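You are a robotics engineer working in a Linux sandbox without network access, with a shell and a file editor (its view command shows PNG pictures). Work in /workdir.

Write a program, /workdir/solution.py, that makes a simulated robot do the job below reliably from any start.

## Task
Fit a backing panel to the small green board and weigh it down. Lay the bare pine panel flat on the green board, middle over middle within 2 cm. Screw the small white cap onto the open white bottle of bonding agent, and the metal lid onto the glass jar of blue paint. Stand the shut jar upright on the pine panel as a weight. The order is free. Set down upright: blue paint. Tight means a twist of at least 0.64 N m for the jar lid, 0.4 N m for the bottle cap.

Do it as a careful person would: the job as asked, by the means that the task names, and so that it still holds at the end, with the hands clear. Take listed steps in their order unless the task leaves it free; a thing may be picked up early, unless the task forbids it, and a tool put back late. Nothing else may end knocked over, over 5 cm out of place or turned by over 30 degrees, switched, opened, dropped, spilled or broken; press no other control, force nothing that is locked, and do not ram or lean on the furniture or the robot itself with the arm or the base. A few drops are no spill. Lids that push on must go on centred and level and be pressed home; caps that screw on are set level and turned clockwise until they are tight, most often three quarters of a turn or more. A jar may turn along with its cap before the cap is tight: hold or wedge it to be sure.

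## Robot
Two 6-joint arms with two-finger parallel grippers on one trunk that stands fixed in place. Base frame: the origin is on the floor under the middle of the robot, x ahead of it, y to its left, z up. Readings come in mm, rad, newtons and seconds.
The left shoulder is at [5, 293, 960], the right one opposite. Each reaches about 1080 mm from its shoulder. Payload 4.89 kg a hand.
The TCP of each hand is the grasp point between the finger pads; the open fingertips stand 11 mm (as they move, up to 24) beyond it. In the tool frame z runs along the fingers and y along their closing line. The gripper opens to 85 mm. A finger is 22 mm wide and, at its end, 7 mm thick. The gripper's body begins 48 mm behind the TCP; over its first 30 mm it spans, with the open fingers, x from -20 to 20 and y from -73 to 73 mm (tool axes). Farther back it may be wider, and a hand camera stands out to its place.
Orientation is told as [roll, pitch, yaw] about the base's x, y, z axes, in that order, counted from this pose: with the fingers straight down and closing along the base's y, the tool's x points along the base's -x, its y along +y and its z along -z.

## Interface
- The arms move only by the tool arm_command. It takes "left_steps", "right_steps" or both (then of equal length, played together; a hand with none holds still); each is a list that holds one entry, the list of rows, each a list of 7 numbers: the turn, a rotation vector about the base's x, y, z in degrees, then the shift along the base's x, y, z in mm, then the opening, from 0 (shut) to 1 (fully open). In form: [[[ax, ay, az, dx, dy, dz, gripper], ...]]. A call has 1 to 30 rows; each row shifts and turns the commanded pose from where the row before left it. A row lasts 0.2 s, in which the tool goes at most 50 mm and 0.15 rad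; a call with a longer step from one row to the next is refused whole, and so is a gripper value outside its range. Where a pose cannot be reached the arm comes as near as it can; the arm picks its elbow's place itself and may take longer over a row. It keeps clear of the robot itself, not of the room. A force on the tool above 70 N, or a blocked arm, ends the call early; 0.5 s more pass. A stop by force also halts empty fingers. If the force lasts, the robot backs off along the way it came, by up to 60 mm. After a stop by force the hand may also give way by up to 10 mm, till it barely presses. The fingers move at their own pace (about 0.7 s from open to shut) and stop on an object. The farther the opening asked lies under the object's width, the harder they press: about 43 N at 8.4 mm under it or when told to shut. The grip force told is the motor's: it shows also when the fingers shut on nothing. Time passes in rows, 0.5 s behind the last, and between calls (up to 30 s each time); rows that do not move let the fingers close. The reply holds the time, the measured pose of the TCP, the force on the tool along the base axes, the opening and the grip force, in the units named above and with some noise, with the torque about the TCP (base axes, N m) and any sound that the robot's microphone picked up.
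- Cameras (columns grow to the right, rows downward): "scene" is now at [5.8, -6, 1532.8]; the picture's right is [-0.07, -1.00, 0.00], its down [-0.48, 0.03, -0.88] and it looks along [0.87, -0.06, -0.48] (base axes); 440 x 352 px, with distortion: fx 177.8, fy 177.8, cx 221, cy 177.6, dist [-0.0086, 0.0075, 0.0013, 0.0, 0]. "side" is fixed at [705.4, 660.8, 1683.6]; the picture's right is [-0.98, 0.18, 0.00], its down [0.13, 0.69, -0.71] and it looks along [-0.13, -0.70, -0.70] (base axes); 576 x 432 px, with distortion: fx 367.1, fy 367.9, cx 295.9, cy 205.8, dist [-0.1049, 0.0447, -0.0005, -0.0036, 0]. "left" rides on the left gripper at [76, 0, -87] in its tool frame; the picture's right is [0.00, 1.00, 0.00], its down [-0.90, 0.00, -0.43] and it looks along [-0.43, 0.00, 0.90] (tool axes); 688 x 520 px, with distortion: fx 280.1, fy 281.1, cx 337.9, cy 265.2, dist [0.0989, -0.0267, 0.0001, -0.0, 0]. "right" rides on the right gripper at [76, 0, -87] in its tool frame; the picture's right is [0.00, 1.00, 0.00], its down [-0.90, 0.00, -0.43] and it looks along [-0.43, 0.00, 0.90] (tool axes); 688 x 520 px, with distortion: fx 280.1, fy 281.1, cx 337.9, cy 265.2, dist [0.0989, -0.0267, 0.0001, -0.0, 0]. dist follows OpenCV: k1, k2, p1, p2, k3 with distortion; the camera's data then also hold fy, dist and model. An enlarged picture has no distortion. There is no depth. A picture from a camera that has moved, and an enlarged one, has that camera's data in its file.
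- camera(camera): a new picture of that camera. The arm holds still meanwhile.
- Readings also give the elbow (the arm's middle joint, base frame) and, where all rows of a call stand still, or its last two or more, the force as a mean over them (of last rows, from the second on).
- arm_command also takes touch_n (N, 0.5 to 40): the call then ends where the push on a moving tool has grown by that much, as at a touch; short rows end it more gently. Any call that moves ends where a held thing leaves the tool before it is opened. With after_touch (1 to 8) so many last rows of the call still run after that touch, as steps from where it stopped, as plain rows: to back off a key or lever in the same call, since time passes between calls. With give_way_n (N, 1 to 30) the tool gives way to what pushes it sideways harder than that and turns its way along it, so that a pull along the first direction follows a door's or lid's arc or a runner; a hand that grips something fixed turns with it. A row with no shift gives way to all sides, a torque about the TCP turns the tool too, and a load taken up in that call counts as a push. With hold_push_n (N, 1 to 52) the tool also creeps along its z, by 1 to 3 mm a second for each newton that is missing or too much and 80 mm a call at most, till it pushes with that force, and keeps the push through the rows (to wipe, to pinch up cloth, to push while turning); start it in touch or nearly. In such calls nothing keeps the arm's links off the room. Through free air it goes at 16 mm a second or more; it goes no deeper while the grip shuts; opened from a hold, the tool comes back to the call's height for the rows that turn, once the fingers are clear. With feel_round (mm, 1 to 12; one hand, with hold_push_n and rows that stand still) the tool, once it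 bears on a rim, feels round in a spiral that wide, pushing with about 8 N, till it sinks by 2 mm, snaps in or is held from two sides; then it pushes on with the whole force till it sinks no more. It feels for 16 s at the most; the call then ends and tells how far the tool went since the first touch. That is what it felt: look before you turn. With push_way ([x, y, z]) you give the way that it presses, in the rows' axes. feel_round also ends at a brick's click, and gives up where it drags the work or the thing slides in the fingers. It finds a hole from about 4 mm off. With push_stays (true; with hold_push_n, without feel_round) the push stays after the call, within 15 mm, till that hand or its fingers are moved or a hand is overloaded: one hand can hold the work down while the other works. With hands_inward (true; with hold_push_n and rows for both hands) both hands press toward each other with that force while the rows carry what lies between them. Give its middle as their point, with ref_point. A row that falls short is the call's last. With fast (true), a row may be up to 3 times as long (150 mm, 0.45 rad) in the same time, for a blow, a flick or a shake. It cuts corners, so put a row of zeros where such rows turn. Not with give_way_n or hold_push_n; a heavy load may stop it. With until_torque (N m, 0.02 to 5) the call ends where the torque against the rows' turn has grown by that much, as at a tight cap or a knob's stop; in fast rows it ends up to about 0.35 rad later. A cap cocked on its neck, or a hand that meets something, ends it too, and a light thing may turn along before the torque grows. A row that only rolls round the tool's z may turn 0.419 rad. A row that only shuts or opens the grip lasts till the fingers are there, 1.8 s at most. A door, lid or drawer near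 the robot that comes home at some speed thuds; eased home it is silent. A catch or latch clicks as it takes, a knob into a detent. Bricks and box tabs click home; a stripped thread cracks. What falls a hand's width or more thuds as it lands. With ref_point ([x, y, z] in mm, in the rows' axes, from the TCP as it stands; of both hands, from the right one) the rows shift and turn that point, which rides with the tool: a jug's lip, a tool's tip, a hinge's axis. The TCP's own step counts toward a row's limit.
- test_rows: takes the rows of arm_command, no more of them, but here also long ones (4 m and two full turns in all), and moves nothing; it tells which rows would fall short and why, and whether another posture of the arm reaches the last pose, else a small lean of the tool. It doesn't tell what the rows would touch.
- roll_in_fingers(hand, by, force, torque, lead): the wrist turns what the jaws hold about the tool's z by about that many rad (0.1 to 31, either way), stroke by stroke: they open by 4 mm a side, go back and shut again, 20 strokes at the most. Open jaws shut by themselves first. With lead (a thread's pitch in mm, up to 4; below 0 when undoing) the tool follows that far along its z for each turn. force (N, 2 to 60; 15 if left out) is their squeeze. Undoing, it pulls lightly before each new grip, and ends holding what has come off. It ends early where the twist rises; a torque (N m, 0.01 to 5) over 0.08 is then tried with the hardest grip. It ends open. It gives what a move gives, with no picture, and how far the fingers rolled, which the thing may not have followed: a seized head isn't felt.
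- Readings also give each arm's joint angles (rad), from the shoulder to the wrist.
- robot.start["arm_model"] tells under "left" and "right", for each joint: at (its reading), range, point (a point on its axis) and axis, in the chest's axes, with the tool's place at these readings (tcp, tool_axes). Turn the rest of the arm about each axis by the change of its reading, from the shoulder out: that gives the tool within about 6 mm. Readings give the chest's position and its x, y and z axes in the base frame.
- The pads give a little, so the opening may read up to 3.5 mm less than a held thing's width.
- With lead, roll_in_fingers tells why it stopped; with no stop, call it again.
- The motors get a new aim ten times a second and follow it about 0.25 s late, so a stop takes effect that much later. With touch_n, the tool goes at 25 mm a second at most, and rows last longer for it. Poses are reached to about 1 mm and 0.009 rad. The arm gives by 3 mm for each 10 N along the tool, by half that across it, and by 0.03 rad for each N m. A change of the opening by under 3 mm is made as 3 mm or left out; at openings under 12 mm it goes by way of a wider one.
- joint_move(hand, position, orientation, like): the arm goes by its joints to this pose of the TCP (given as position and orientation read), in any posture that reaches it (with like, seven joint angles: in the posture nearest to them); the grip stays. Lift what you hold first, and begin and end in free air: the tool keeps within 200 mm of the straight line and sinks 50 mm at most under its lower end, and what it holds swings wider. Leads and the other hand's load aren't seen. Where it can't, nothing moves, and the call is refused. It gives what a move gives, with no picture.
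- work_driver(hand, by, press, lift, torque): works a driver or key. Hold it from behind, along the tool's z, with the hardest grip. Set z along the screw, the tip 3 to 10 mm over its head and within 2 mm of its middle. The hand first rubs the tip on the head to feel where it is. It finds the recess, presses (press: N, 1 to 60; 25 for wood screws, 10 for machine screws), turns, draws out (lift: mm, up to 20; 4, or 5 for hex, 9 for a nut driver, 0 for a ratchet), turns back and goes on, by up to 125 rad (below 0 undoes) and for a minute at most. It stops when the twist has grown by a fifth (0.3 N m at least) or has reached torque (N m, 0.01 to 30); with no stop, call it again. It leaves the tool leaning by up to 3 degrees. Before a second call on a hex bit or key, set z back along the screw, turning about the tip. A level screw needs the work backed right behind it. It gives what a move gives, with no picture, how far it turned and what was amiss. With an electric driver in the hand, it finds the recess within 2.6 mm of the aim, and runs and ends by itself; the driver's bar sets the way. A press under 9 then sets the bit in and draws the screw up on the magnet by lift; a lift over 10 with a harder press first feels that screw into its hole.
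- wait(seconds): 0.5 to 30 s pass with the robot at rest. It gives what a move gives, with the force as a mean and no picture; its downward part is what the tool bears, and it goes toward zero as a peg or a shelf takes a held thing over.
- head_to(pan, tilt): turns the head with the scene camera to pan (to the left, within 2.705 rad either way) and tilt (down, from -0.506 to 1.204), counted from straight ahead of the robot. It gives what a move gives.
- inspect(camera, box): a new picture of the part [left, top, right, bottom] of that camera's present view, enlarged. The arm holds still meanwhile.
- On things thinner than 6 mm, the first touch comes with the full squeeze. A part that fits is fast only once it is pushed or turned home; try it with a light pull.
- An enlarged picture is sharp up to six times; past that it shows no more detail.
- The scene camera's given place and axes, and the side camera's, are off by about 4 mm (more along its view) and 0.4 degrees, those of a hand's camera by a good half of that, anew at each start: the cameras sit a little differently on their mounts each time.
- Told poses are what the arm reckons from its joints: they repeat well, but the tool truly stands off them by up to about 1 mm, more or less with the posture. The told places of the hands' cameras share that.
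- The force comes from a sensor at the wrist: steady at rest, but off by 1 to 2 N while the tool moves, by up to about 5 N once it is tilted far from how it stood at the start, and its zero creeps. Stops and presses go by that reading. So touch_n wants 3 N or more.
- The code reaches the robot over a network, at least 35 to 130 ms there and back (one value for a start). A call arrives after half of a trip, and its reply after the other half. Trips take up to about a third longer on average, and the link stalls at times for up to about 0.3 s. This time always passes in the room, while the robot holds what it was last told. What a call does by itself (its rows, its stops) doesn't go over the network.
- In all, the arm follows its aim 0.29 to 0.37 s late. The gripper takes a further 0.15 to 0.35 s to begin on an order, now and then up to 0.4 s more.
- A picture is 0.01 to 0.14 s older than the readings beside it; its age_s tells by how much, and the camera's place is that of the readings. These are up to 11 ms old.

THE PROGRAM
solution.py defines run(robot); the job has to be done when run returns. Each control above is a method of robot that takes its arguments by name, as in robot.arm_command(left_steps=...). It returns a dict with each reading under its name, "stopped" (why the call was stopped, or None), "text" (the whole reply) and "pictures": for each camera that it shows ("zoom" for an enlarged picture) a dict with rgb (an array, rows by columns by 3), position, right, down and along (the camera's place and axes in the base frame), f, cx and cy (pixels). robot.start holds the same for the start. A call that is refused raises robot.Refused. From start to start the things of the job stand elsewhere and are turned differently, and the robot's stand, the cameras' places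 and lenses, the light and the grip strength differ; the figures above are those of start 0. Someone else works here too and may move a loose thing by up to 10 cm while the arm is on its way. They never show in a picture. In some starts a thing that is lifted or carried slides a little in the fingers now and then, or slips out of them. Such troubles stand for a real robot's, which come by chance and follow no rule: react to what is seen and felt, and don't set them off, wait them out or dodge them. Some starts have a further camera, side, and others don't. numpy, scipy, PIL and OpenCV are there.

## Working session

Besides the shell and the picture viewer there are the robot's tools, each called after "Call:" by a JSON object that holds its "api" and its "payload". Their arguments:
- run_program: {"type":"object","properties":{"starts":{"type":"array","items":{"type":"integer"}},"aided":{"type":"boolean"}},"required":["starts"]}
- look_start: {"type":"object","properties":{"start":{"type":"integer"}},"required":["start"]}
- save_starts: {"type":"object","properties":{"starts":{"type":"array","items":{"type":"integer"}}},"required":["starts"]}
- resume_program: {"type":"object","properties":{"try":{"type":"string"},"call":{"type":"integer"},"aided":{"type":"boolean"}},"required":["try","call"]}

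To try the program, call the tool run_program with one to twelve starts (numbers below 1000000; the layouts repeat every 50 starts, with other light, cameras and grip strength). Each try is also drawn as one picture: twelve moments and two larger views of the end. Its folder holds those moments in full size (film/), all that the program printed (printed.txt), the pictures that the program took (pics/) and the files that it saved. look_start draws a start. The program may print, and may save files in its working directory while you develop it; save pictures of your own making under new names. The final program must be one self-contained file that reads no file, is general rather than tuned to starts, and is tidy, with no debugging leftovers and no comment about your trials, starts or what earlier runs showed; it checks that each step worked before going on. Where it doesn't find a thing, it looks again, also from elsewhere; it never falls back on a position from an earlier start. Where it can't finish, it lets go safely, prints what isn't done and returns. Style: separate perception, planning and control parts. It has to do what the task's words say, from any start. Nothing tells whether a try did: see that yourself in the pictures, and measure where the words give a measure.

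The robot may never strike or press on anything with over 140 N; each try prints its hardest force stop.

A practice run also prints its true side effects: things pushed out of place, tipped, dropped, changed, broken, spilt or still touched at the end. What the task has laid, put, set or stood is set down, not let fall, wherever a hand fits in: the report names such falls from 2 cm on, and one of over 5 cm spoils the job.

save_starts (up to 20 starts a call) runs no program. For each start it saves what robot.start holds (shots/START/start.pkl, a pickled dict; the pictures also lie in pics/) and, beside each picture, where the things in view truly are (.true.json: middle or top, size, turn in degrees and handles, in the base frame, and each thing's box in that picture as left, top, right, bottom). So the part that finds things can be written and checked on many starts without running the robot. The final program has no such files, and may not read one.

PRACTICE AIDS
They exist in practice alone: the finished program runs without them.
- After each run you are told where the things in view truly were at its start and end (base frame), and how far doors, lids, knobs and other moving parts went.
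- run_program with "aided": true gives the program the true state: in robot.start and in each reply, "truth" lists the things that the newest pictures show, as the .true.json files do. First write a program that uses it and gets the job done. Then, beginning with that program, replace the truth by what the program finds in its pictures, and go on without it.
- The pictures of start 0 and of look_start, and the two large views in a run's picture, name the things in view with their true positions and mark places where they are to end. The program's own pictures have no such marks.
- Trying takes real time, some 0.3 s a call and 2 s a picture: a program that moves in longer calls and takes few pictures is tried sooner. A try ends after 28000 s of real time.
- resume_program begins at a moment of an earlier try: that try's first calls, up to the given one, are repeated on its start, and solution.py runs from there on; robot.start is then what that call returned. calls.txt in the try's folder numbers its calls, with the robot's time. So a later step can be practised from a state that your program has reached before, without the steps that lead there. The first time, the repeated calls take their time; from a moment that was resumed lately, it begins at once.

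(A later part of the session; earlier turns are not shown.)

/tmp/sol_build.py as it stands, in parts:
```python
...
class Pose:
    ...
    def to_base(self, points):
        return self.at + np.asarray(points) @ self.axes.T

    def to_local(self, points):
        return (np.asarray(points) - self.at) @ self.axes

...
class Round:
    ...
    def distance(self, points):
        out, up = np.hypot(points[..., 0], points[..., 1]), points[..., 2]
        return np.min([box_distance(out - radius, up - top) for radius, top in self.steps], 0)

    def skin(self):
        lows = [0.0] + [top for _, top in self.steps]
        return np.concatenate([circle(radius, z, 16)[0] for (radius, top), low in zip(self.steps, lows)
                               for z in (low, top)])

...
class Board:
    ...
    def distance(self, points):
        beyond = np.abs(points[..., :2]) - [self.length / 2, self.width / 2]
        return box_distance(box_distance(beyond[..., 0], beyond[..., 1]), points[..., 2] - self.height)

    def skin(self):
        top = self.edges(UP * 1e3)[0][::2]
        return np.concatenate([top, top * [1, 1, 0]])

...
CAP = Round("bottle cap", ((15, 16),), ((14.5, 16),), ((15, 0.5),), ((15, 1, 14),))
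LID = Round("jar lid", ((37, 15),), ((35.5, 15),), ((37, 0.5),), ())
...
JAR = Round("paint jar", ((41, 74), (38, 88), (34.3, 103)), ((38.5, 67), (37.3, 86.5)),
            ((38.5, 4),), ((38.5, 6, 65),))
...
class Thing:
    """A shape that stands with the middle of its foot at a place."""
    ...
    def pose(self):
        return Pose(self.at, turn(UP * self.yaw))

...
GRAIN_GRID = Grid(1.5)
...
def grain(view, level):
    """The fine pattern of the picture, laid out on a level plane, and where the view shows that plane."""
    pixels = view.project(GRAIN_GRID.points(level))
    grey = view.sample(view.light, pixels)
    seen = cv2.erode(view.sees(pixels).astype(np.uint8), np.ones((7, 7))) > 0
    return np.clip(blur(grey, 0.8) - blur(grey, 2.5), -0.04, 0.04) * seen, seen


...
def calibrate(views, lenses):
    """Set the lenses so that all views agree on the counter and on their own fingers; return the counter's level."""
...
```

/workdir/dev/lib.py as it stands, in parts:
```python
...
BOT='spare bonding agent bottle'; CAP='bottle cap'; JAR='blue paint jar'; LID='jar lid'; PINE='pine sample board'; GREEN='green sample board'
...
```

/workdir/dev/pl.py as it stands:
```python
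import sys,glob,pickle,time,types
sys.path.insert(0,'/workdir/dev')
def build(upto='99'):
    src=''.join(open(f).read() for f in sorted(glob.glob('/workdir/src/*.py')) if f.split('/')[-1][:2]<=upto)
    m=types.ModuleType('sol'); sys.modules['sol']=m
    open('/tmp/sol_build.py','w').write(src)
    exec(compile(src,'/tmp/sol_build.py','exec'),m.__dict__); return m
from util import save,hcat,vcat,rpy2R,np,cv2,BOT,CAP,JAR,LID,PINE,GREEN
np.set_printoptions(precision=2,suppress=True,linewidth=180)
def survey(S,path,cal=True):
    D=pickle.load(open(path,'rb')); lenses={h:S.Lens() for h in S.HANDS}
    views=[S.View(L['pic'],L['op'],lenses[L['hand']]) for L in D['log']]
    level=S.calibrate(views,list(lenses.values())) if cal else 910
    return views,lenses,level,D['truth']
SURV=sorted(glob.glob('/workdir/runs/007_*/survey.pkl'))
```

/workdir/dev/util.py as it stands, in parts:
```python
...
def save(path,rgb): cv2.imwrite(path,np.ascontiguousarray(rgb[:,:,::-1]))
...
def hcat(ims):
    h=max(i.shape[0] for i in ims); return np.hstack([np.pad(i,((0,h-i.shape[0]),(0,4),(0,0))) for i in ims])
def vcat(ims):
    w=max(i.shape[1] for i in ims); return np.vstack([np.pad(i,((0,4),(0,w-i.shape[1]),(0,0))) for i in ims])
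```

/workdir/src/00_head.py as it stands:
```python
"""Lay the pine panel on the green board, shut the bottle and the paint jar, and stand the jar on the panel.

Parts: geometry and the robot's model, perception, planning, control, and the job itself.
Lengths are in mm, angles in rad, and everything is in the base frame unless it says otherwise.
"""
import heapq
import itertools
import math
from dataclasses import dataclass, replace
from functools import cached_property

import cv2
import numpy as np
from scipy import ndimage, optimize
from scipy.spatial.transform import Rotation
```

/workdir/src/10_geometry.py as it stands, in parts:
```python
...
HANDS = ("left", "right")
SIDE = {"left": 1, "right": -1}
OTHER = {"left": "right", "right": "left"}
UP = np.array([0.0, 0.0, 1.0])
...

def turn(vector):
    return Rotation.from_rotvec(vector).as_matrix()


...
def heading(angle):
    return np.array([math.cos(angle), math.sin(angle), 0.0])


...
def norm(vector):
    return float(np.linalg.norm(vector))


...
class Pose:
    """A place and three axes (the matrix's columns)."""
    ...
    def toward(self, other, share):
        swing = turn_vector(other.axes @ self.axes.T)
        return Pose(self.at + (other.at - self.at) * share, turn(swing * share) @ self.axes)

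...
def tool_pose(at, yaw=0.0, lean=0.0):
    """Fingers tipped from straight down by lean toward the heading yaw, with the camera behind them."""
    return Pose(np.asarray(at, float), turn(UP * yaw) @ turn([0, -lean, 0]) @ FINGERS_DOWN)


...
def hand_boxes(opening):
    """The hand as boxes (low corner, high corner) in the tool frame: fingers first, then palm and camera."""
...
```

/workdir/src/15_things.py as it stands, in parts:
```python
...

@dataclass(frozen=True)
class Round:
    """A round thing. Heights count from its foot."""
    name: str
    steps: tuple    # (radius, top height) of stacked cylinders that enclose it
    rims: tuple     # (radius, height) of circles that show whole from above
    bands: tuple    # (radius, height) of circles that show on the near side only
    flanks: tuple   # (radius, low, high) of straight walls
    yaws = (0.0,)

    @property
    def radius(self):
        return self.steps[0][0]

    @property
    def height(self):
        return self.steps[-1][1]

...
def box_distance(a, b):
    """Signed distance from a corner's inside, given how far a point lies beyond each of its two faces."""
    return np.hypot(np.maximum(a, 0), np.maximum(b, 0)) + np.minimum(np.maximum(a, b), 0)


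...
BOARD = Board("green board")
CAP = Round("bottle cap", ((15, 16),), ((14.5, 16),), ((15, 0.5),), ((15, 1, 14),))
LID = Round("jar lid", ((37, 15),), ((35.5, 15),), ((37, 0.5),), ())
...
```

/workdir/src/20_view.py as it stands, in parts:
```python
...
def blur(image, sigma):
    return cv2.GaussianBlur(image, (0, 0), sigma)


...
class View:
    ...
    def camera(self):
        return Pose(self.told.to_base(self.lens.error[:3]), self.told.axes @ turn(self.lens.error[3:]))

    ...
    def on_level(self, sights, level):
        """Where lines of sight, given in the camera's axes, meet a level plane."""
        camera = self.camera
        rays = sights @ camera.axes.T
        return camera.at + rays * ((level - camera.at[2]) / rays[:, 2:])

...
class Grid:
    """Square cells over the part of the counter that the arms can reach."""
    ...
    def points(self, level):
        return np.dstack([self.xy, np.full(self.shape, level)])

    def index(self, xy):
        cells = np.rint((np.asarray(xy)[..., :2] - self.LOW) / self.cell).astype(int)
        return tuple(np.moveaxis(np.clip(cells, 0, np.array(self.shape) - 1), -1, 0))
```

```bash
cd /workdir; cat > src/23_room.py <<'E'
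# ======================================================================================================
# Perception: the counter's front edge and whatever else stands on the counter
# ======================================================================================================

ROOM_GRID = Grid(5.0)


def covered_counter(views, level, things):
    """For each view a map of the counter: -1 where it shows bare, 1 where something unknown covers it, else 0."""
    laid = [grain(view, level) for view in views]
    for view, (_, seen) in zip(views, laid):
        hidden = np.zeros(GRAIN_GRID.shape, np.uint8)
        for thing in things:
            shadow = view.on_level(view.camera.to_local(thing.pose.to_base(thing.shape.skin())), level)
            cells = (shadow[:, 1::-1] - GRAIN_GRID.LOW[::-1]) / GRAIN_GRID.cell
            cv2.fillConvexPoly(hidden, cv2.convexHull(cells.astype(np.int32)), 1)
        seen &= cv2.dilate(hidden, np.ones((15, 15))) == 0
    power = [blur(fine * fine, 4.5) + 0.002 ** 2 for fine, _ in laid]
    agreement = np.full((len(views), *GRAIN_GRID.shape), -np.inf, np.float32)
    for a, b in itertools.combinations(range(len(views)), 2):
        alike = blur(laid[a][0] * laid[b][0], 4.5) / np.sqrt(power[a] * power[b])
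        alike[~(laid[a][1] & laid[b][1])] = -np.inf
        agreement[[a, b]] = np.maximum(agreement[[a, b]], alike)
    bare = [cv2.morphologyEx((own > 0.42).astype(np.uint8), cv2.MORPH_OPEN, np.ones((9, 9))) > 0 for own in agreement]
    return np.where(bare, -1, np.isfinite(agreement)).astype(np.int8)


def front_edge(cover):
    """The x at which the bare counter begins."""
    share = (cover < 0).any(0)[:, 200:-200].mean(1)
    return GRAIN_GRID.xy[np.argmax(share > 0.4), 0, 0]


def clutter_heights(views, cover, level):
    """How high each cell may be filled: space counts as empty once bare counter is seen through it."""
    heights = np.zeros(ROOM_GRID.shape)
    filled = np.ones(ROOM_GRID.shape, bool)
    for height in np.arange(5, 200, 10):
        votes = np.array([own[GRAIN_GRID.index(view.on_level(view.camera.to_local(ROOM_GRID.points(level + height)
                                                                                 .reshape(-1, 3)), level))]
                          for view, own in zip(views, cover)]).reshape(-1, *ROOM_GRID.shape)
        filled &= (votes >= 0).all(0) & ((votes > 0).sum(0) >= 2)
        heights[filled] = height + 5
    return ndimage.grey_opening(heights, size=(4, 4))


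E
cat > dev/r1.py <<'E'
from pl import *
S=build()
SH={PINE:S.PANEL,GREEN:S.BOARD,JAR:S.JAR,BOT:S.BOTTLE,CAP:S.CAP,LID:S.LID}
ims=[]
for f in SURV:
    views,L,level,T=survey(S,f); t=time.time()
    things=[S.Thing(sh,np.array([*T[n]['centre'][:2],T[n]['foot_top_z'][0]]),np.radians(T[n]['yaw'])) for n,sh in SH.items()]
    cover=S.covered_counter(views,level,things); H=S.clutter_heights(views,cover,level)
    print(f[-21:-11],S.front_edge(cover),round(time.time()-t,1))
    im=cv2.applyColorMap((H*1.25).astype(np.uint8),cv2.COLORMAP_TURBO)[:,:,::-1].copy(); im[H==0]=255
    for th in things: im[th.distance(S.ROOM_GRID.points(0))<0]//=2
    ims.append(cv2.resize(im[::-1,::-1],None,fx=1.8,fy=1.8,interpolation=0))
    if f==SURV[1]: cv=[cv2.resize(np.dstack([(128-c*100).astype(np.uint8)]*3)[::-1,::-1],None,fx=.54,fy=.54) for c in cover.astype(int)]
ims+=cv
save('view/a.png',vcat([hcat(ims[i:i+3]) for i in range(0,18,3)]))
E
python dev/r1.py
```

```text
007_start0 534.0 0.4
07_start51 532.5 0.3
07_start52 534.0 0.3
07_start54 535.5 0.4
07_start55 531.0 0.4
07_start57 537.0 0.4
07_start61 534.0 0.4
07_start62 535.5 0.4
07_start63 535.5 0.4
07_start64 532.5 0.4
07_start67 534.0 0.4
07_start68 532.5 0.4
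```

View /workdir/view/a.png

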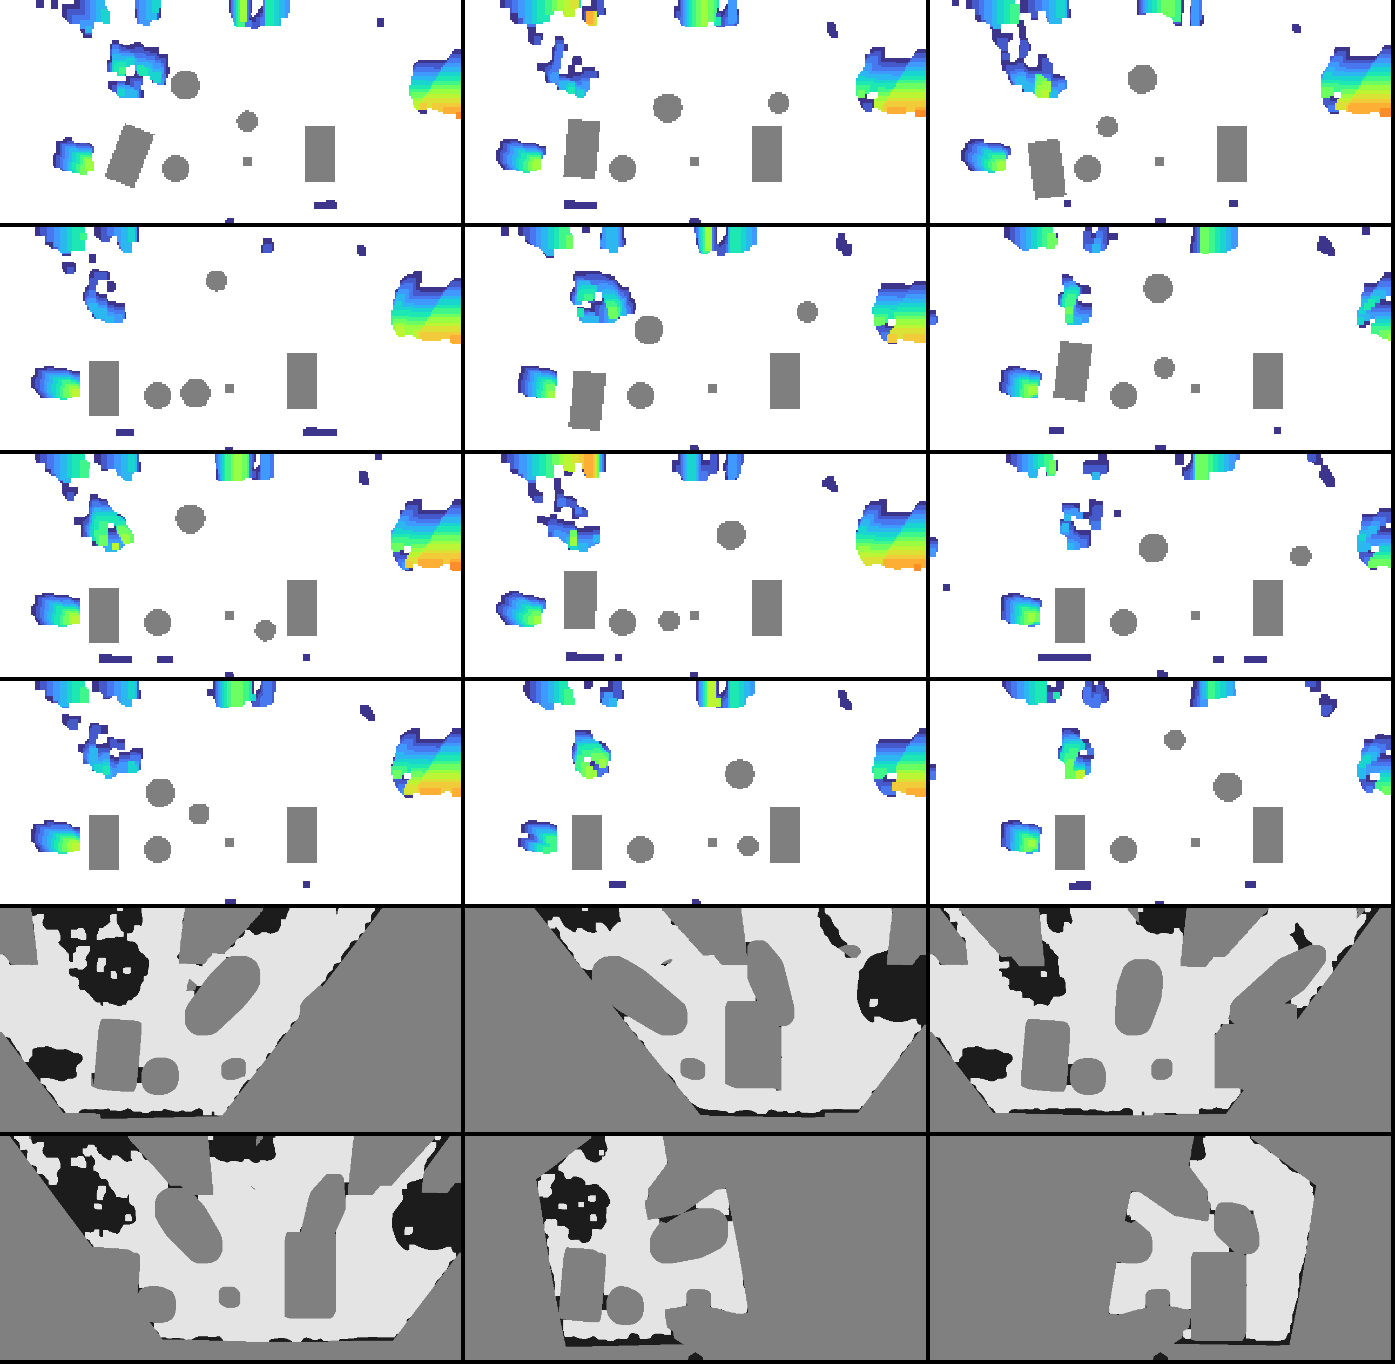

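```bash
cd /workdir; python - <<'E'
s=open('src/23_room.py').read()
s=s.replace("power = [blur(fine * fine, 4.5) + 0.002 ** 2 for fine, _ in laid]","power = [blur(fine * fine, 5) + 0.003 ** 2 for fine, _ in laid]").replace("laid[b][0], 4.5)","laid[b][0], 5)")
s=s.replace("(own > 0.42).astype(np.uint8), cv2.MORPH_OPEN, np.ones((9, 9)))","(own > 0.5).astype(np.uint8), cv2.MORPH_OPEN, np.ones((15, 15)))")
s=s.replace("ndimage.grey_opening(heights, size=(4, 4))","ndimage.grey_closing(ndimage.grey_opening(heights, size=(4, 4)), size=(5, 5))")
open('src/23_room.py','w').write(s)
E
python dev/r1.py
```

```text
007_start0 538.5 0.4
07_start51 537.0 0.3
07_start52 537.0 0.4
07_start54 540.0 0.4
07_start55 535.5 0.4
07_start57 540.0 0.3
07_start61 538.5 0.4
07_start62 538.5 0.3
07_start63 538.5 0.4
07_start64 537.0 0.4
07_start67 538.5 0.3
07_start68 537.0 0.4
```

View /workdir/view/a.png

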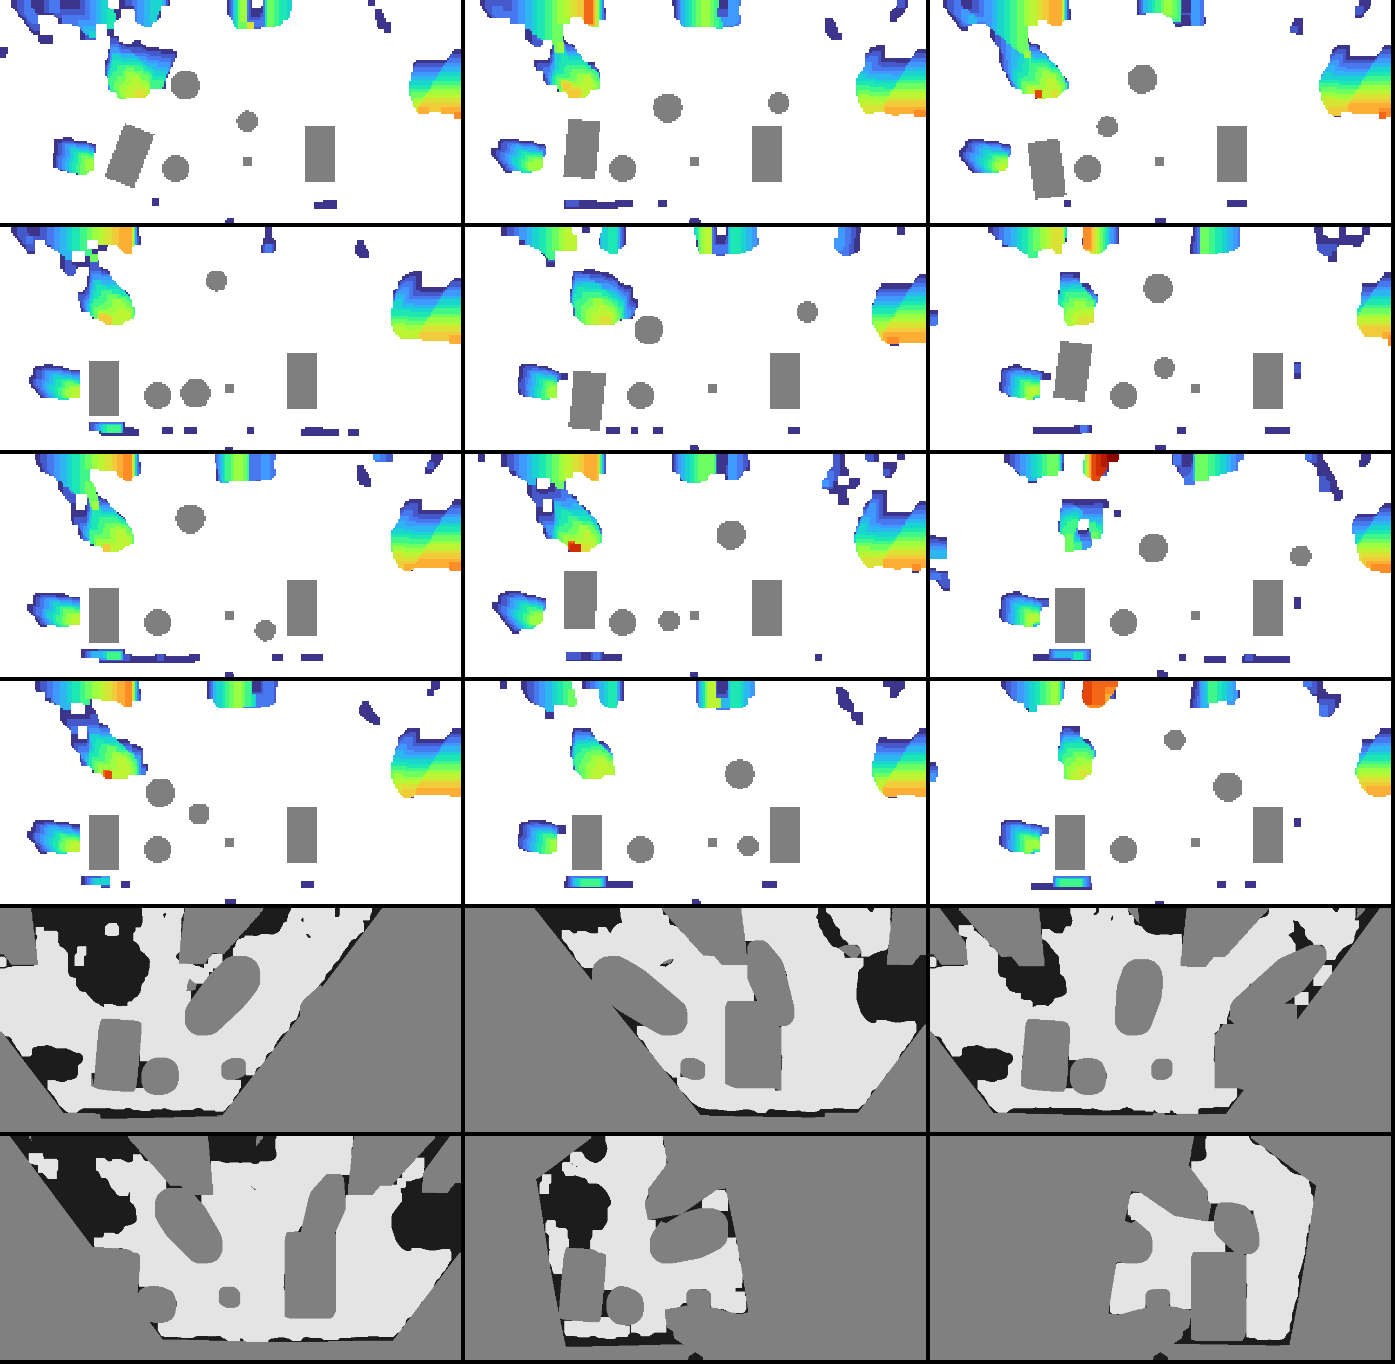

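```bash
cd /workdir
sed -E "s/\('.{0,8}', //g; s/\.0([],])/\1/g" runs/006_start3/printed.txt | cut -c1-235 | sed -n '10,75p'
```

```text
cap l t 44.3 [650, 0.1, 936.1] [-0.1, -0.2, -59.9] F [0.5, 0, 0.7] M [0.01, 0.05, -0.01] op 30.0 gf 37.1   [650, 0, 918], 180, 0)
above l t 53.4 [613.1, 108.2, 1073.8] [0, 0.1, 89.9] F [0.5, -0.1, 0.3] M [0.01, 0.05, 0] op 30.0 gf 37.1   [613, 108, 1056], -30, 0) [613, 109, 977], -138, 0)
touch l t 56.2 [613.4, 108.8, 1062.7] [0, 0, 89.9] F [0, 0.2, 0.4] M [0.08, 0.02, 0.01] op 30.0 gf 36.7 stopped in row 10 (left hand): the force on the tool changed by as much as was asked; the commanded pose now l  [613, 109, 1045], -
feel l t 73.5 [610.8, 107.6, 1062.7] [-0.4, -0.1, 88.5] F [4.6, 2.7, 7.5] M [0.02, -0.17, 0.03] op 30.0 gf 36.7  ['the left tool went since the first touch: [-2.1, -1.5, 0.2]'] [611, 107, 1045], -32, 0) [611, 108, 977], -138, 0)
0 l t 75.4 [610.7, 107.4, 1062] [-0.1, -0.5, 29.8] F [5.3, 2.4, 6.9] M [0.07, -0.04, 0.03] op 30.0 gf 36.6   [611, 107, 1044], -90, 1) [611, 108, 977], -138, 1)
1 l t 77.4 [610.5, 107.6, 1061.7] [0.5, -0.3, -30.3] F [5.1, 2.2, 7] M [0.11, -0.06, 0.03] op 30.0 gf 36.3   [611, 107, 1043], -150, 1) [611, 108, 977], -138, 1)
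2 l t 79.3 [610.6, 107.6, 1060.7] [0.6, 0.3, -90.3] F [4.4, 2, 9] M [0.12, -0.1, 0.04] op 30.0 gf 36.9   [611, 107, 1043], 150, 1) [611, 108, 977], -138, 1)
3 l t 81.5 [610.9, 107.7, 1060.1] [0.2, 0.7, -150.3] F [4.6, 2.9, 7.4] M [0.16, -0.06, 0.04] op 30.0 gf 36.5   [611, 108, 1042], 90, 1) [611, 108, 977], -138, 1)
4 l t 83.2 [610.9, 107.2, 1059.6] [-0.5, 0.6, 167.3] F [3.9, 4.1, 7.3] M [0.11, -0.08, 0.04] op 30.0 gf 36.9   [611, 107, 1042], 47, 1) [611, 108, 977], -138, 1)
regrip l t 93.4 [610.4, 107.4, 1059.2] [-0.3, 0.1, 106.9] F [5, 1.7, 2.3] M [0.04, -0.14, -0.03] op 30.0 gf 36.6   [610, 108, 1042], 47, 1) [611, 108, 977], -138, 1)
0 l t 95.3 [610.6, 108, 1058.3] [0.1, -0.4, 46.8] F [3.1, 2.1, 7.8] M [0.3, -0.03, 0.03] op 30.0 gf 36.2   [611, 108, 1041], -13, 1) [612, 109, 977], -138, 1)
1 l t 97.3 [610.2, 108.4, 1057.5] [0.7, -0.6, -13.2] F [4.2, 2.5, 5.4] M [0.49, -0.14, 0.05] op 30.0 gf 36.9   [611, 108, 1040], -73, 1) [612, 108, 977], -138, 1)
2 l t 98.9 [611.1, 107.9, 1057.2] [0.8, 0.1, -50.3] F [-0.2, 0.4, 0.9] M [0.04, 0.11, -0.51] op 29.5 gf 36.5 stopped in row 6 (left hand): the torque grew by the amount asked; the commanded pose is now the measured one  [612, 107, 1040
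wait l t 100.0 [611, 108, 1057.2] [0.8, 0, -49.7] F [-0.3, 1.1, 1.1] M [0.01, 0.12, -0.48] op 29.5 gf 37.0   [612, 107, 1040], -106, 1) [612, 107, 977], -138, 0)
more l t 101.5 [610.8, 108.2, 1057.2] [0.8, -0.2, -51.6] F [-0.3, 0, -0.1] M [-0.01, 0.18, 0.23] op 29.5 gf 36.4   [612, 107, 1040], -108, 1) [612, 107, 977], -139, 0)
more l t 103.1 [611, 108.2, 1057.1] [0.7, 0, -53.8] F [0, 0.5, -0.1] M [-0.06, 0.06, 0.52] op 29.5 gf 36.6   [612, 107, 1040], -110, 0) [612, 107, 977], -140, 0)
more l t 104.6 [610.9, 108.1, 1057.1] [0.7, -0.2, -57] F [-0.2, 0.5, -0.2] M [0, 0.02, 0.59] op 29.5 gf 37.1   [612, 107, 1040], -113, 0) [612, 107, 977], -140, 0)
more l t 106.2 [610.9, 108.2, 1057.1] [1, -0.2, -59.9] F [-0.2, 0, 0.1] M [-0.04, 0.11, 0.62] op 29.5 gf 36.3   [612, 107, 1040], -114, 1) [612, 107, 977], -140, 0)
off l t 109.4 [610.7, 107.8, 1117.6] [1, 0.2, -61.1] F [0.5, -0.1, -0.5] M [0.01, 0.05, -0.02] op 85.2 gf 0.0   [612, 107, 1040], -112, 0) [612, 107, 977], -139, 0)
at l t 127.7 [908.4, 39.3, 1000.3] [-0.3, -45.1, -33.1] F [-1.6, -1.5, -0.2] M [0.13, -0.2, 0.23] op 85.2 gf 0.0   [909, 39, 961], -34, 0)
shut l t 129.7 [908.1, 39.3, 1001.5] [0.3, -45.2, -33.4] F [-1.9, -2.3, 2.4] M [0.25, -0.25, 0.22] op 78.5 gf 34.5   [909, 39, 962], -34, 0)
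up l t 130.9 [910, 39, 1023.4] [-0.6, -45, -32.7] F [-0.4, -1.1, -1] M [0.11, -0.3, 0.25] op 67.6 gf 26.9 stopped in row 4 (left hand): the held thing left the tool; the commanded pose is now the measured one  [915, 36, 962], -34, 0)
over l t 135.9 [611.6, 70.5, 1024.6] [0, -44.8, -33] F [-0.7, -1.8, -1.2] M [0.2, -0.1, 0.2] op 67.6 gf 37.0   [617, 68, 963], -34, 0)
down l t 138.7 [612.3, 70.7, 1017.3] [0.5, -46.2, -33.3] F [-0.4, -1.7, 0.2] M [0.21, -0.26, 0.23] op 67.6 gf 36.9 stopped in row 3 (left hand): the force on the tool changed by as much as was asked; the commanded pose now li  [617, 67
open l t 141.1 [611.7, 69.6, 1017.6] [0.1, -44.9, -33] F [-1, -1.5, -0.4] M [0.12, -0.16, 0.19] op 85.2 gf 0.0   [616, 67, 961], -34, 0)
away l t 144.2 [570.4, 97.1, 1130] [0.1, -45, -33] F [-1, -1.5, -0.8] M [0.11, -0.19, 0.18] op 85.2 gf 0.0   [616, 67, 961], -34, 0)
hold at r t 153.4 [613.8, 65.5, 952.3] [1.6, -78.2, 8.5] F [-3.5, 0.3, 0] M [0.08, -0.2, -0.09] op 84.8 gf 0.0   [616, 67, 961], -34, 0)
hold shut r t 155.6 [613.7, 65.8, 952.4] [1.8, -78.3, 8.3] F [-2.9, 0.5, 0.9] M [0.01, -0.07, -0.13] op 78.8 gf 36.4   [616, 66, 962], -35, 0)
cap l t 161.7 [630.3, 200.2, 928.3] [-0.2, 0, -59.8] F [0, -0.1, 0.8] M [0.01, -0.04, -0.01] op 74.0 gf 35.9   [630, 200, 918], 180, 0)
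above l t 170.6 [615.8, 65.8, 1036.1] [0.2, -0.2, 89.9] F [0.1, 0, 0] M [0, -0.01, 0.01] op 74.0 gf 36.9   [616, 66, 1025], -30, 1) [616, 66, 962], -35, 0)
touch l t 173.8 [616.3, 65.9, 1022.5] [0, -0.1, 89.9] F [0.7, 0, 1.4] M [0.08, -0.07, -0.01] op 74.0 gf 36.7 stopped in row 12 (left hand): the force on the tool changed by as much as was asked; the commanded pose now l  [616, 66, 1012
feel l t 191.1 [615.6, 66.9, 1023] [-0.2, 0, 89.5] F [4.5, -6.8, 6.7] M [-0.1, 0.04, 0.04] op 74.0 gf 37.1  ['the left tool went since the first touch: [-0.9, 1, 0.2]'] [615, 67, 1012], -31, 0) [615, 67, 962], -35, 0)
0 l t 193.1 [615.1, 67.1, 1022.3] [-0.3, -0.4, 29.5] F [3, -4.9, 5.9] M [0.01, 0.02, 0.07] op 74.0 gf 36.6   [615, 67, 1011], -91, 0) [615, 67, 962], -35, 0)
1 l t 195.2 [615.3, 67.1, 1021.5] [0, -0.7, -30.5] F [3.2, -4.9, 8.2] M [-0.04, 0.1, 0.08] op 74.0 gf 37.0   [615, 67, 1011], -151, 0) [615, 67, 962], -35, 0)
2 l t 197.4 [615.3, 67, 1020.9] [0.1, -0.6, -90.5] F [3.5, -5.7, 7.8] M [-0.13, -0.04, 0.07] op 74.0 gf 37.0   [615, 67, 1010], 149, 0) [615, 67, 962], -35, 0)
3 l t 199.4 [615.2, 67.3, 1020.4] [0.4, -0.4, -150.5] F [3.6, -5.5, 5.6] M [0.07, -0.13, 0.07] op 74.0 gf 36.7   [615, 67, 1009], 89, 0) [615, 67, 962], -35, 0)
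4 l t 200.7 [614.8, 67.2, 1019.7] [0.3, -0.2, -168.8] F [0.2, -0.1, -0.8] M [0.04, -0.1, -0.64] op 73.2 gf 36.8 stopped in row 4 (left hand): the torque grew by the amount asked; the commanded pose is now the measured one  [615, 67, 10
wait l t 201.8 [614.7, 67.1, 1019.8] [0.3, -0.2, -167.3] F [0.6, 0.9, 0] M [-0.12, 0.03, -1.07] op 73.2 gf 34.8   [615, 67, 1009], 68, 0) [615, 67, 962], -34, 0)
more l t 203.5 [614.9, 66.9, 1019.9] [0.2, -0.3, -169.5] F [-1.1, -0.4, 0.1] M [-0.06, 0.09, 0.14] op 73.2 gf 35.1   [615, 67, 1009], 65, 0) [615, 67, 962], -36, 0)
more l t 205.1 [614.8, 67.2, 1019.9] [0.4, -0.3, -171] F [-0.6, -3.2, -0.1] M [-0.05, 0.04, 0.88] op 73.2 gf 34.5   [615, 67, 1009], 64, 0) [615, 67, 962], -37, 0)
more l t 206.6 [614.7, 66.9, 1019.9] [0.4, -0.3, -173.9] F [-0.1, -1.8, -0.1] M [-0.13, -0.01, 1.21] op 73.2 gf 34.7   [615, 67, 1009], 61, 0) [615, 67, 962], -38, 0)
more l t 208.1 [614.6, 66.8, 1019.9] [0.4, -0.3, -176.9] F [-0.7, -2.1, 0.2] M [-0.04, 0.04, 1.15] op 73.2 gf 34.4   [615, 67, 1009], 58, 0) [615, 66, 962], -38, 0)
off l t 210.8 [615.1, 67.3, 1080.1] [0.4, -0.2, -178.9] F [0.3, 0.1, -0.5] M [-0.03, 0.02, -0.02] op 85.2 gf 0.1   [615, 67, 1009], 60, 0) [615, 67, 962], -36, 0)
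end r t 214.5 [534.6, 52.5, 952.3] [1.1, -78.3, 8.3] F [-2.2, 0.1, -0.3] M [0.11, -0.2, -0.01] op 85.2 gf 0.0   [615, 67, 961], -35, 0) [615, 67, 1009], 60, 0)
```

```bash
cd /workdir; python - <<'E'
s=open('src/10_geometry.py').read()
s=s.replace('''def turn(vector):''','''class NoWay(Trouble):
    """No clear motion was found for a step."""


def turn(vector):''')
s=s.rstrip()+'''


@cache
def hand_points(opening):
    """Points all over the hand, in the tool frame."""
    return np.concatenate([list(itertools.product(*(np.linspace(a, b, math.ceil((b - a) / 20) + 1) for a, b in box.T)))
                           for box in hand_boxes(opening)])


# The right arm; the left one is its mirror image.
ARM_BASE = np.array([60.0, -420.0, 960.0])
UPPER_ARM, FOREARM, WRIST_SIDE, WRIST_OUT, WRIST_TO_TCP = 425.0, 392.0, 134.0, 100.0, 242.0
JOINT_LOW = np.array([-2.967, -1.658, 0.035, -1.152, -2.967, -3.054])
JOINT_HIGH = np.array([2.967, 1.955, 2.862, 4.765, 2.967, 3.054])


def mirror(hand):
    return np.array([1.0, -SIDE[hand], 1.0])


def arm_chain(hand, angles):
    """The joints' places from the elbow to the wrist, and the tool's pose."""
    swing, shoulder, elbow, pitch, tilt, roll = angles
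    out, aside = heading(swing), heading(swing + math.pi / 2)
    bend = shoulder + elbow - pitch
    link = math.cos(bend) * out - math.sin(bend) * UP
    along = math.cos(tilt) * aside - math.sin(tilt) * (math.sin(bend) * out + math.cos(bend) * UP)
    across = math.sin(roll) * np.cross(link, along) - math.cos(roll) * link
    joints = ARM_BASE + np.cumsum([UPPER_ARM * (math.sin(shoulder) * out + math.cos(shoulder) * UP),
                                   FOREARM * (math.sin(shoulder + elbow) * out + math.cos(shoulder + elbow) * UP),
                                   WRIST_SIDE * aside, WRIST_OUT * link], 0)
    joints, along, across = joints * mirror(hand), along * mirror(hand), across * mirror(hand)
    return joints, Pose(joints[-1] + WRIST_TO_TCP * along, np.column_stack([across, np.cross(along, across), along]))


def arm_angles(hand, pose, spare=0.06):
    """Joint angles for a tool pose with the elbow up, or None where a joint would come near its end."""
    along, across = pose.axes[:, 2] * mirror(hand), pose.axes[:, 0] * mirror(hand)
    wrist = pose.at * mirror(hand) - WRIST_TO_TCP * along - ARM_BASE
    swing = math.atan2(wrist[1], wrist[0]) - math.asin(min(1.0, WRIST_SIDE / math.hypot(wrist[0], wrist[1])))
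    out, aside = heading(swing), heading(swing + math.pi / 2)
    tilt = math.acos(max(-1.0, min(1.0, along @ aside)))
    bend = math.atan2(-along @ out, -along[2])
    link = math.cos(bend) * out - math.sin(bend) * UP
    ahead, above = (wrist - WRIST_OUT * link) @ out, wrist[2] - WRIST_OUT * link[2]
    fold = (ahead ** 2 + above ** 2 - UPPER_ARM ** 2 - FOREARM ** 2) / (2 * UPPER_ARM * FOREARM)
    if abs(fold) > 0.98 or math.sin(tilt) < 0.3:
        return None
    elbow = math.acos(fold)
    shoulder = math.atan2(ahead, above) - math.atan2(FOREARM * math.sin(elbow), UPPER_ARM + FOREARM * fold)
    pitch = (shoulder + elbow - bend - JOINT_LOW[3]) % (2 * math.pi) + JOINT_LOW[3]
    angles = np.array([swing, shoulder, elbow, pitch, tilt, math.atan2(across @ np.cross(link, along), -across @ link)])
    return angles if (angles > JOINT_LOW + spare).all() and (angles < JOINT_HIGH - spare).all() else None


def arm_balls(hand, angles):
    """Middles and radii of balls that enclose the forearm and the wrist."""
    (elbow, first, second, third), tool = arm_chain(hand, angles)
    middles = [*np.linspace(elbow, first, 6), (first + second) / 2, second, third,
               *tool.to_base([[0, 0, -190], [0, 0, -150], [0, 0, -115]])]
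    return np.array(middles), np.array([62.0] * 9 + [55, 42, 42])


'''
open('src/10_geometry.py','w').write(s)
s=open('src/00_head.py').read().replace("import cached_property","import cache, cached_property"); open('src/00_head.py','w').write(s)
s=open('src/15_things.py').read()
s=s.replace('''    flanks: tuple   # (radius, low, high) of straight walls
''','''    flanks: tuple   # (radius, low, high) of straight walls
    pinch: tuple    # (width, lowest height) of the part at its top by which it is carried
''')
a=s.index('CAP = Round'); b=s.index('@dataclass(frozen=True)\nclass Thing')
s=s[:a]+'''CAP = Round("bottle cap", steps=((15, 16),), rims=((14.5, 16),), bands=((15, 0.5),), flanks=((15, 1, 14),),
            pinch=(30, 3))
LID = Round("jar lid", steps=((37, 15),), rims=((35.5, 15),), bands=((37, 0.5),), flanks=(), pinch=(74, 3))
BOTTLE = Round("bottle", steps=((29.5, 100), (24, 108), (15, 117), (12.2, 133)), rims=((10.6, 133),),
               bands=((29.5, 20), (29.5, 26), (29.5, 76), (29.5, 82)), flanks=((29.5, 5, 92), (12.2, 119, 132)),
               pinch=(24.4, 119))
JAR = Round("paint jar", steps=((41, 74), (38, 88), (34.3, 103)), rims=((38.5, 67), (37.3, 86.5)), bands=((38.5, 4),),
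            flanks=((38.5, 6, 65),), pinch=(68.6, 87))
SHUT_BOTTLE = replace(BOTTLE, steps=BOTTLE.steps[:3] + ((15, 138),), rims=((14.5, 138),), flanks=BOTTLE.flanks[:1],
                      pinch=(30, 122))
SHUT_JAR = replace(JAR, steps=JAR.steps[:2] + ((37, 106.5),), rims=((35.5, 106.5),), pinch=(74, 89))


'''+s[b:]
open('src/15_things.py','w').write(s)
E
cat > src/30_scene.py <<'E'
# ======================================================================================================
# Planning: the scene and clear motions through it
# ======================================================================================================

CABINET_FRONT, CABINET_UNDERSIDE = 780.0, 1390.0
ROOMY = 25.0
HOME = {hand: tool_pose([400, 430 * SIDE[hand], 1230]) for hand in HANDS}


@dataclass(frozen=True)
class Scene:
    """The counter, the clutter on it, the things of the job by name, and the hands as (pose, opening)."""
    level: float
    edge: float
    clutter: np.ndarray
    to_clutter: np.ndarray
    things: dict
    hands: dict

    def with_thing(self, thing):
        return replace(self, things={**self.things, thing.shape.name: thing})

    def without(self, *shapes):
        names = [shape.name for shape in shapes]
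        return replace(self, things={name: thing for name, thing in self.things.items() if name not in names})

    def with_hand(self, hand, pose, opening):
        return replace(self, hands={**self.hands, hand: (pose, opening)})

    def gaps(self, points, doubt=0.0):
        """How far points are from all that stands on the counter. The clutter's bulk may be overrated by doubt."""
        layer = np.clip((points[..., 2] - self.level) // 10, 0, self.to_clutter.shape[2] - 1).astype(int)
        return np.min([self.to_clutter[(*ROOM_GRID.index(points), layer)] + doubt]
                      + [thing.distance(points) for thing in self.things.values()], 0)

    def arm_gap(self, hand, pose, opening):
        """The least room around an arm with its tool at this pose, ROOMY at the most; below 0 if it can't be there."""
        angles = arm_angles(hand, pose)
        if angles is None:
            return -99.0
        middles, radii = arm_balls(hand, angles)
        points = np.concatenate([pose.to_base(hand_points(opening)), middles])
        radii = np.concatenate([np.zeros(len(points) - len(radii)), radii])
        if (box_distance(self.edge - points[:, 0], points[:, 2] - self.level) < radii + 1).any():
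            return -99.0
        gaps = [np.maximum(self.without(*(t.shape for t in self.things.values())).gaps(points) - radii, 0) + 5,
                box_distance(CABINET_FRONT - points[:, 0], CABINET_UNDERSIDE - points[:, 2]) - radii]
        gaps += [thing.distance(points) - radii for thing in self.things.values()]
        if OTHER[hand] in self.hands:
            gaps.append(arm_distance(OTHER[hand], *self.hands[OTHER[hand]], points) - radii)
        return min(ROOMY, np.min(gaps))

    def path_gap(self, hand, poses, opening):
        if not arm_follows(hand, poses):
            return -99.0
        return min(self.arm_gap(hand, pose, opening) for pose in poses)

    def relief(self):
        """How high a carried thing has to pass over each cell: steep near things, and easing off around them."""
        ground = ROOM_GRID.points(self.level - 1e3)
        heights = ndimage.grey_dilation(self.clutter, size=(5, 5))
        for thing in self.things.values():
            top = thing.at[2] + thing.shape.height - self.level
            heights = np.maximum(heights, top * (thing.distance(ground) < 9))
        return heights


def clutter_distances(heights):
    filled = heights[..., None] > np.arange(0, 300, 10)
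    filled[-1, 0, 0] = True
    return ndimage.distance_transform_edt(~filled, sampling=(ROOM_GRID.cell, ROOM_GRID.cell, 10))


def arm_distance(hand, pose, opening, points):
    """How far points are from an arm and its hand."""
    boxes = hand_boxes(opening)
    local = pose.to_local(points)[:, None]
    gaps = np.linalg.norm(np.maximum(np.maximum(boxes[:, 0] - local, local - boxes[:, 1]), 0), axis=2).min(1)
    angles = arm_angles(hand, pose, spare=0.0)
    if angles is not None:
        middles, radii = arm_balls(hand, angles)
        gaps = np.minimum(gaps, (np.linalg.norm(points[:, None] - middles, axis=2) - radii).min(1))
    return gaps


def arm_follows(hand, poses):
    """Whether the arm reaches all of these poses without a joint having to swing round."""
    angles = [arm_angles(hand, pose) for pose in poses]
    return all(each is not None for each in angles) and np.abs(np.diff(angles, axis=0)).max(initial=0) < 1.0


def line(start, goal, step=30.0, swing=0.12):
    """Poses along the straight way, from the start to the goal."""
    distance, angle = start.gap(goal)
    count = max(1, math.ceil(distance / step), math.ceil(angle / swing))
    return [start.toward(goal, k / count) for k in range(count + 1)]


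def joint_line(hand, start, goal):
    """Poses along which all joints turn evenly from the start to the goal."""
    first, last = arm_angles(hand, start, spare=0.0), arm_angles(hand, goal, spare=0.0)
    if first is None or last is None:
        return line(start, goal)
    for count in itertools.count(max(1, math.ceil(np.abs(last - first).max() / 0.13)), 2):
        poses = [arm_chain(hand, angles)[1] for angles in np.linspace(first, last, count + 1)]
        if all(distance < 42 and angle < 0.135 for distance, angle in map(Pose.gap, poses, poses[1:])):
            return poses


def plan_transit(scene, hand, start, goal, opening):
    """A way through free air: direct if that is roomy, else rising first and coming down last."""
    wanted = min(20.0, scene.arm_gap(hand, start, opening), scene.arm_gap(hand, goal, opening)) - 1
    best_gap, best = -math.inf, None
    for height in (0, 170, 220, 280):
        high_start, high_goal = (pose + UP * max(0.0, scene.level + height - pose.at[2]) for pose in (start, goal))
        poses = line(start, high_start)[:-1] + joint_line(hand, high_start, high_goal) + line(high_goal, goal)[1:]
        gap = min(scene.arm_gap(hand, pose, opening) for pose in poses[1:])
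        if gap >= max(wanted, 2.0):
            return poses
        if gap > best_gap:
            best_gap, best = gap, poses
    if best_gap < min(wanted, 3.0):
        raise NoWay(f"no clear way for the {hand} hand")
    return best


def needed_lift(relief, level, body, places):
    """How far a body (points, as it stands) has to be lifted to pass at each of some places (shifts from there)."""
    body = body[body[:, 2] < level + relief.max()]
    under = relief[ROOM_GRID.index(body[:, :2] + places[..., None, :2])]
    return np.where(under > 0, level + under - body[:, 2], 0).max(-1, initial=0)


def plan_route(scene, body, start, goal, radius):
    """Shifts that take a body from start to goal, low and round other things, and over them only where it must."""
    grid = Grid(10.0)
    relief = scene.relief()
    lifts = np.array([needed_lift(relief, scene.level, body, row - start[:2]) for row in grid.xy])
    cost = 1 + np.minimum(lifts, 1) * 6 + lifts / 3
    cost += 0.5 * blur(cost, 1.2)
    cost[grid.xy[..., 0] < min(scene.edge + radius + 10, start[0] - 10, goal[0] - 10)] = 1e4
    way = grid.xy[tuple(np.array(cheapest_way(cost, grid.index(start), grid.index(goal))).T)]
    way = ndimage.gaussian_filter1d(np.vstack([start[:2], way[1:-1], goal[:2]]), 1.2, axis=0, mode="nearest")
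    places = np.vstack([start[:2], way[1:-1], goal[:2]]) - start[:2]
    heights = np.maximum(needed_lift(relief, scene.level, body, places), 0)
    heights[-1] = max(heights[-1], goal[2] - start[2])
    return np.column_stack([places, eased(heights + 12)])


def eased(heights):
    """Heights along a way, raised so that each rise comes early and none is steep."""
    heights = ndimage.maximum_filter1d(heights, 3)
    steps = np.arange(len(heights))
    return (heights - 15 * np.abs(steps[:, None] - steps)).max(1)


def cheapest_way(cost, start, goal):
    start, goal = tuple(map(int, start)), tuple(map(int, goal))
    before, queue = {}, [(0.0, start, None)]
    while goal not in before:
        total, cell, previous = heapq.heappop(queue)
        if cell not in before:
            before[cell] = previous
            for di, dj in itertools.product((-1, 0, 1), repeat=2):
                i, j = cell[0] + di, cell[1] + dj
                if 0 <= i < cost.shape[0] and 0 <= j < cost.shape[1] and (i, j) not in before:
                    heapq.heappush(queue, (total + cost[i, j] * math.hypot(di, dj), (i, j), cell))
    way = [goal]
    while way[-1] != start:
        way.append(before[way[-1]])
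    return way[::-1]


E
```

```text
(no output)
```

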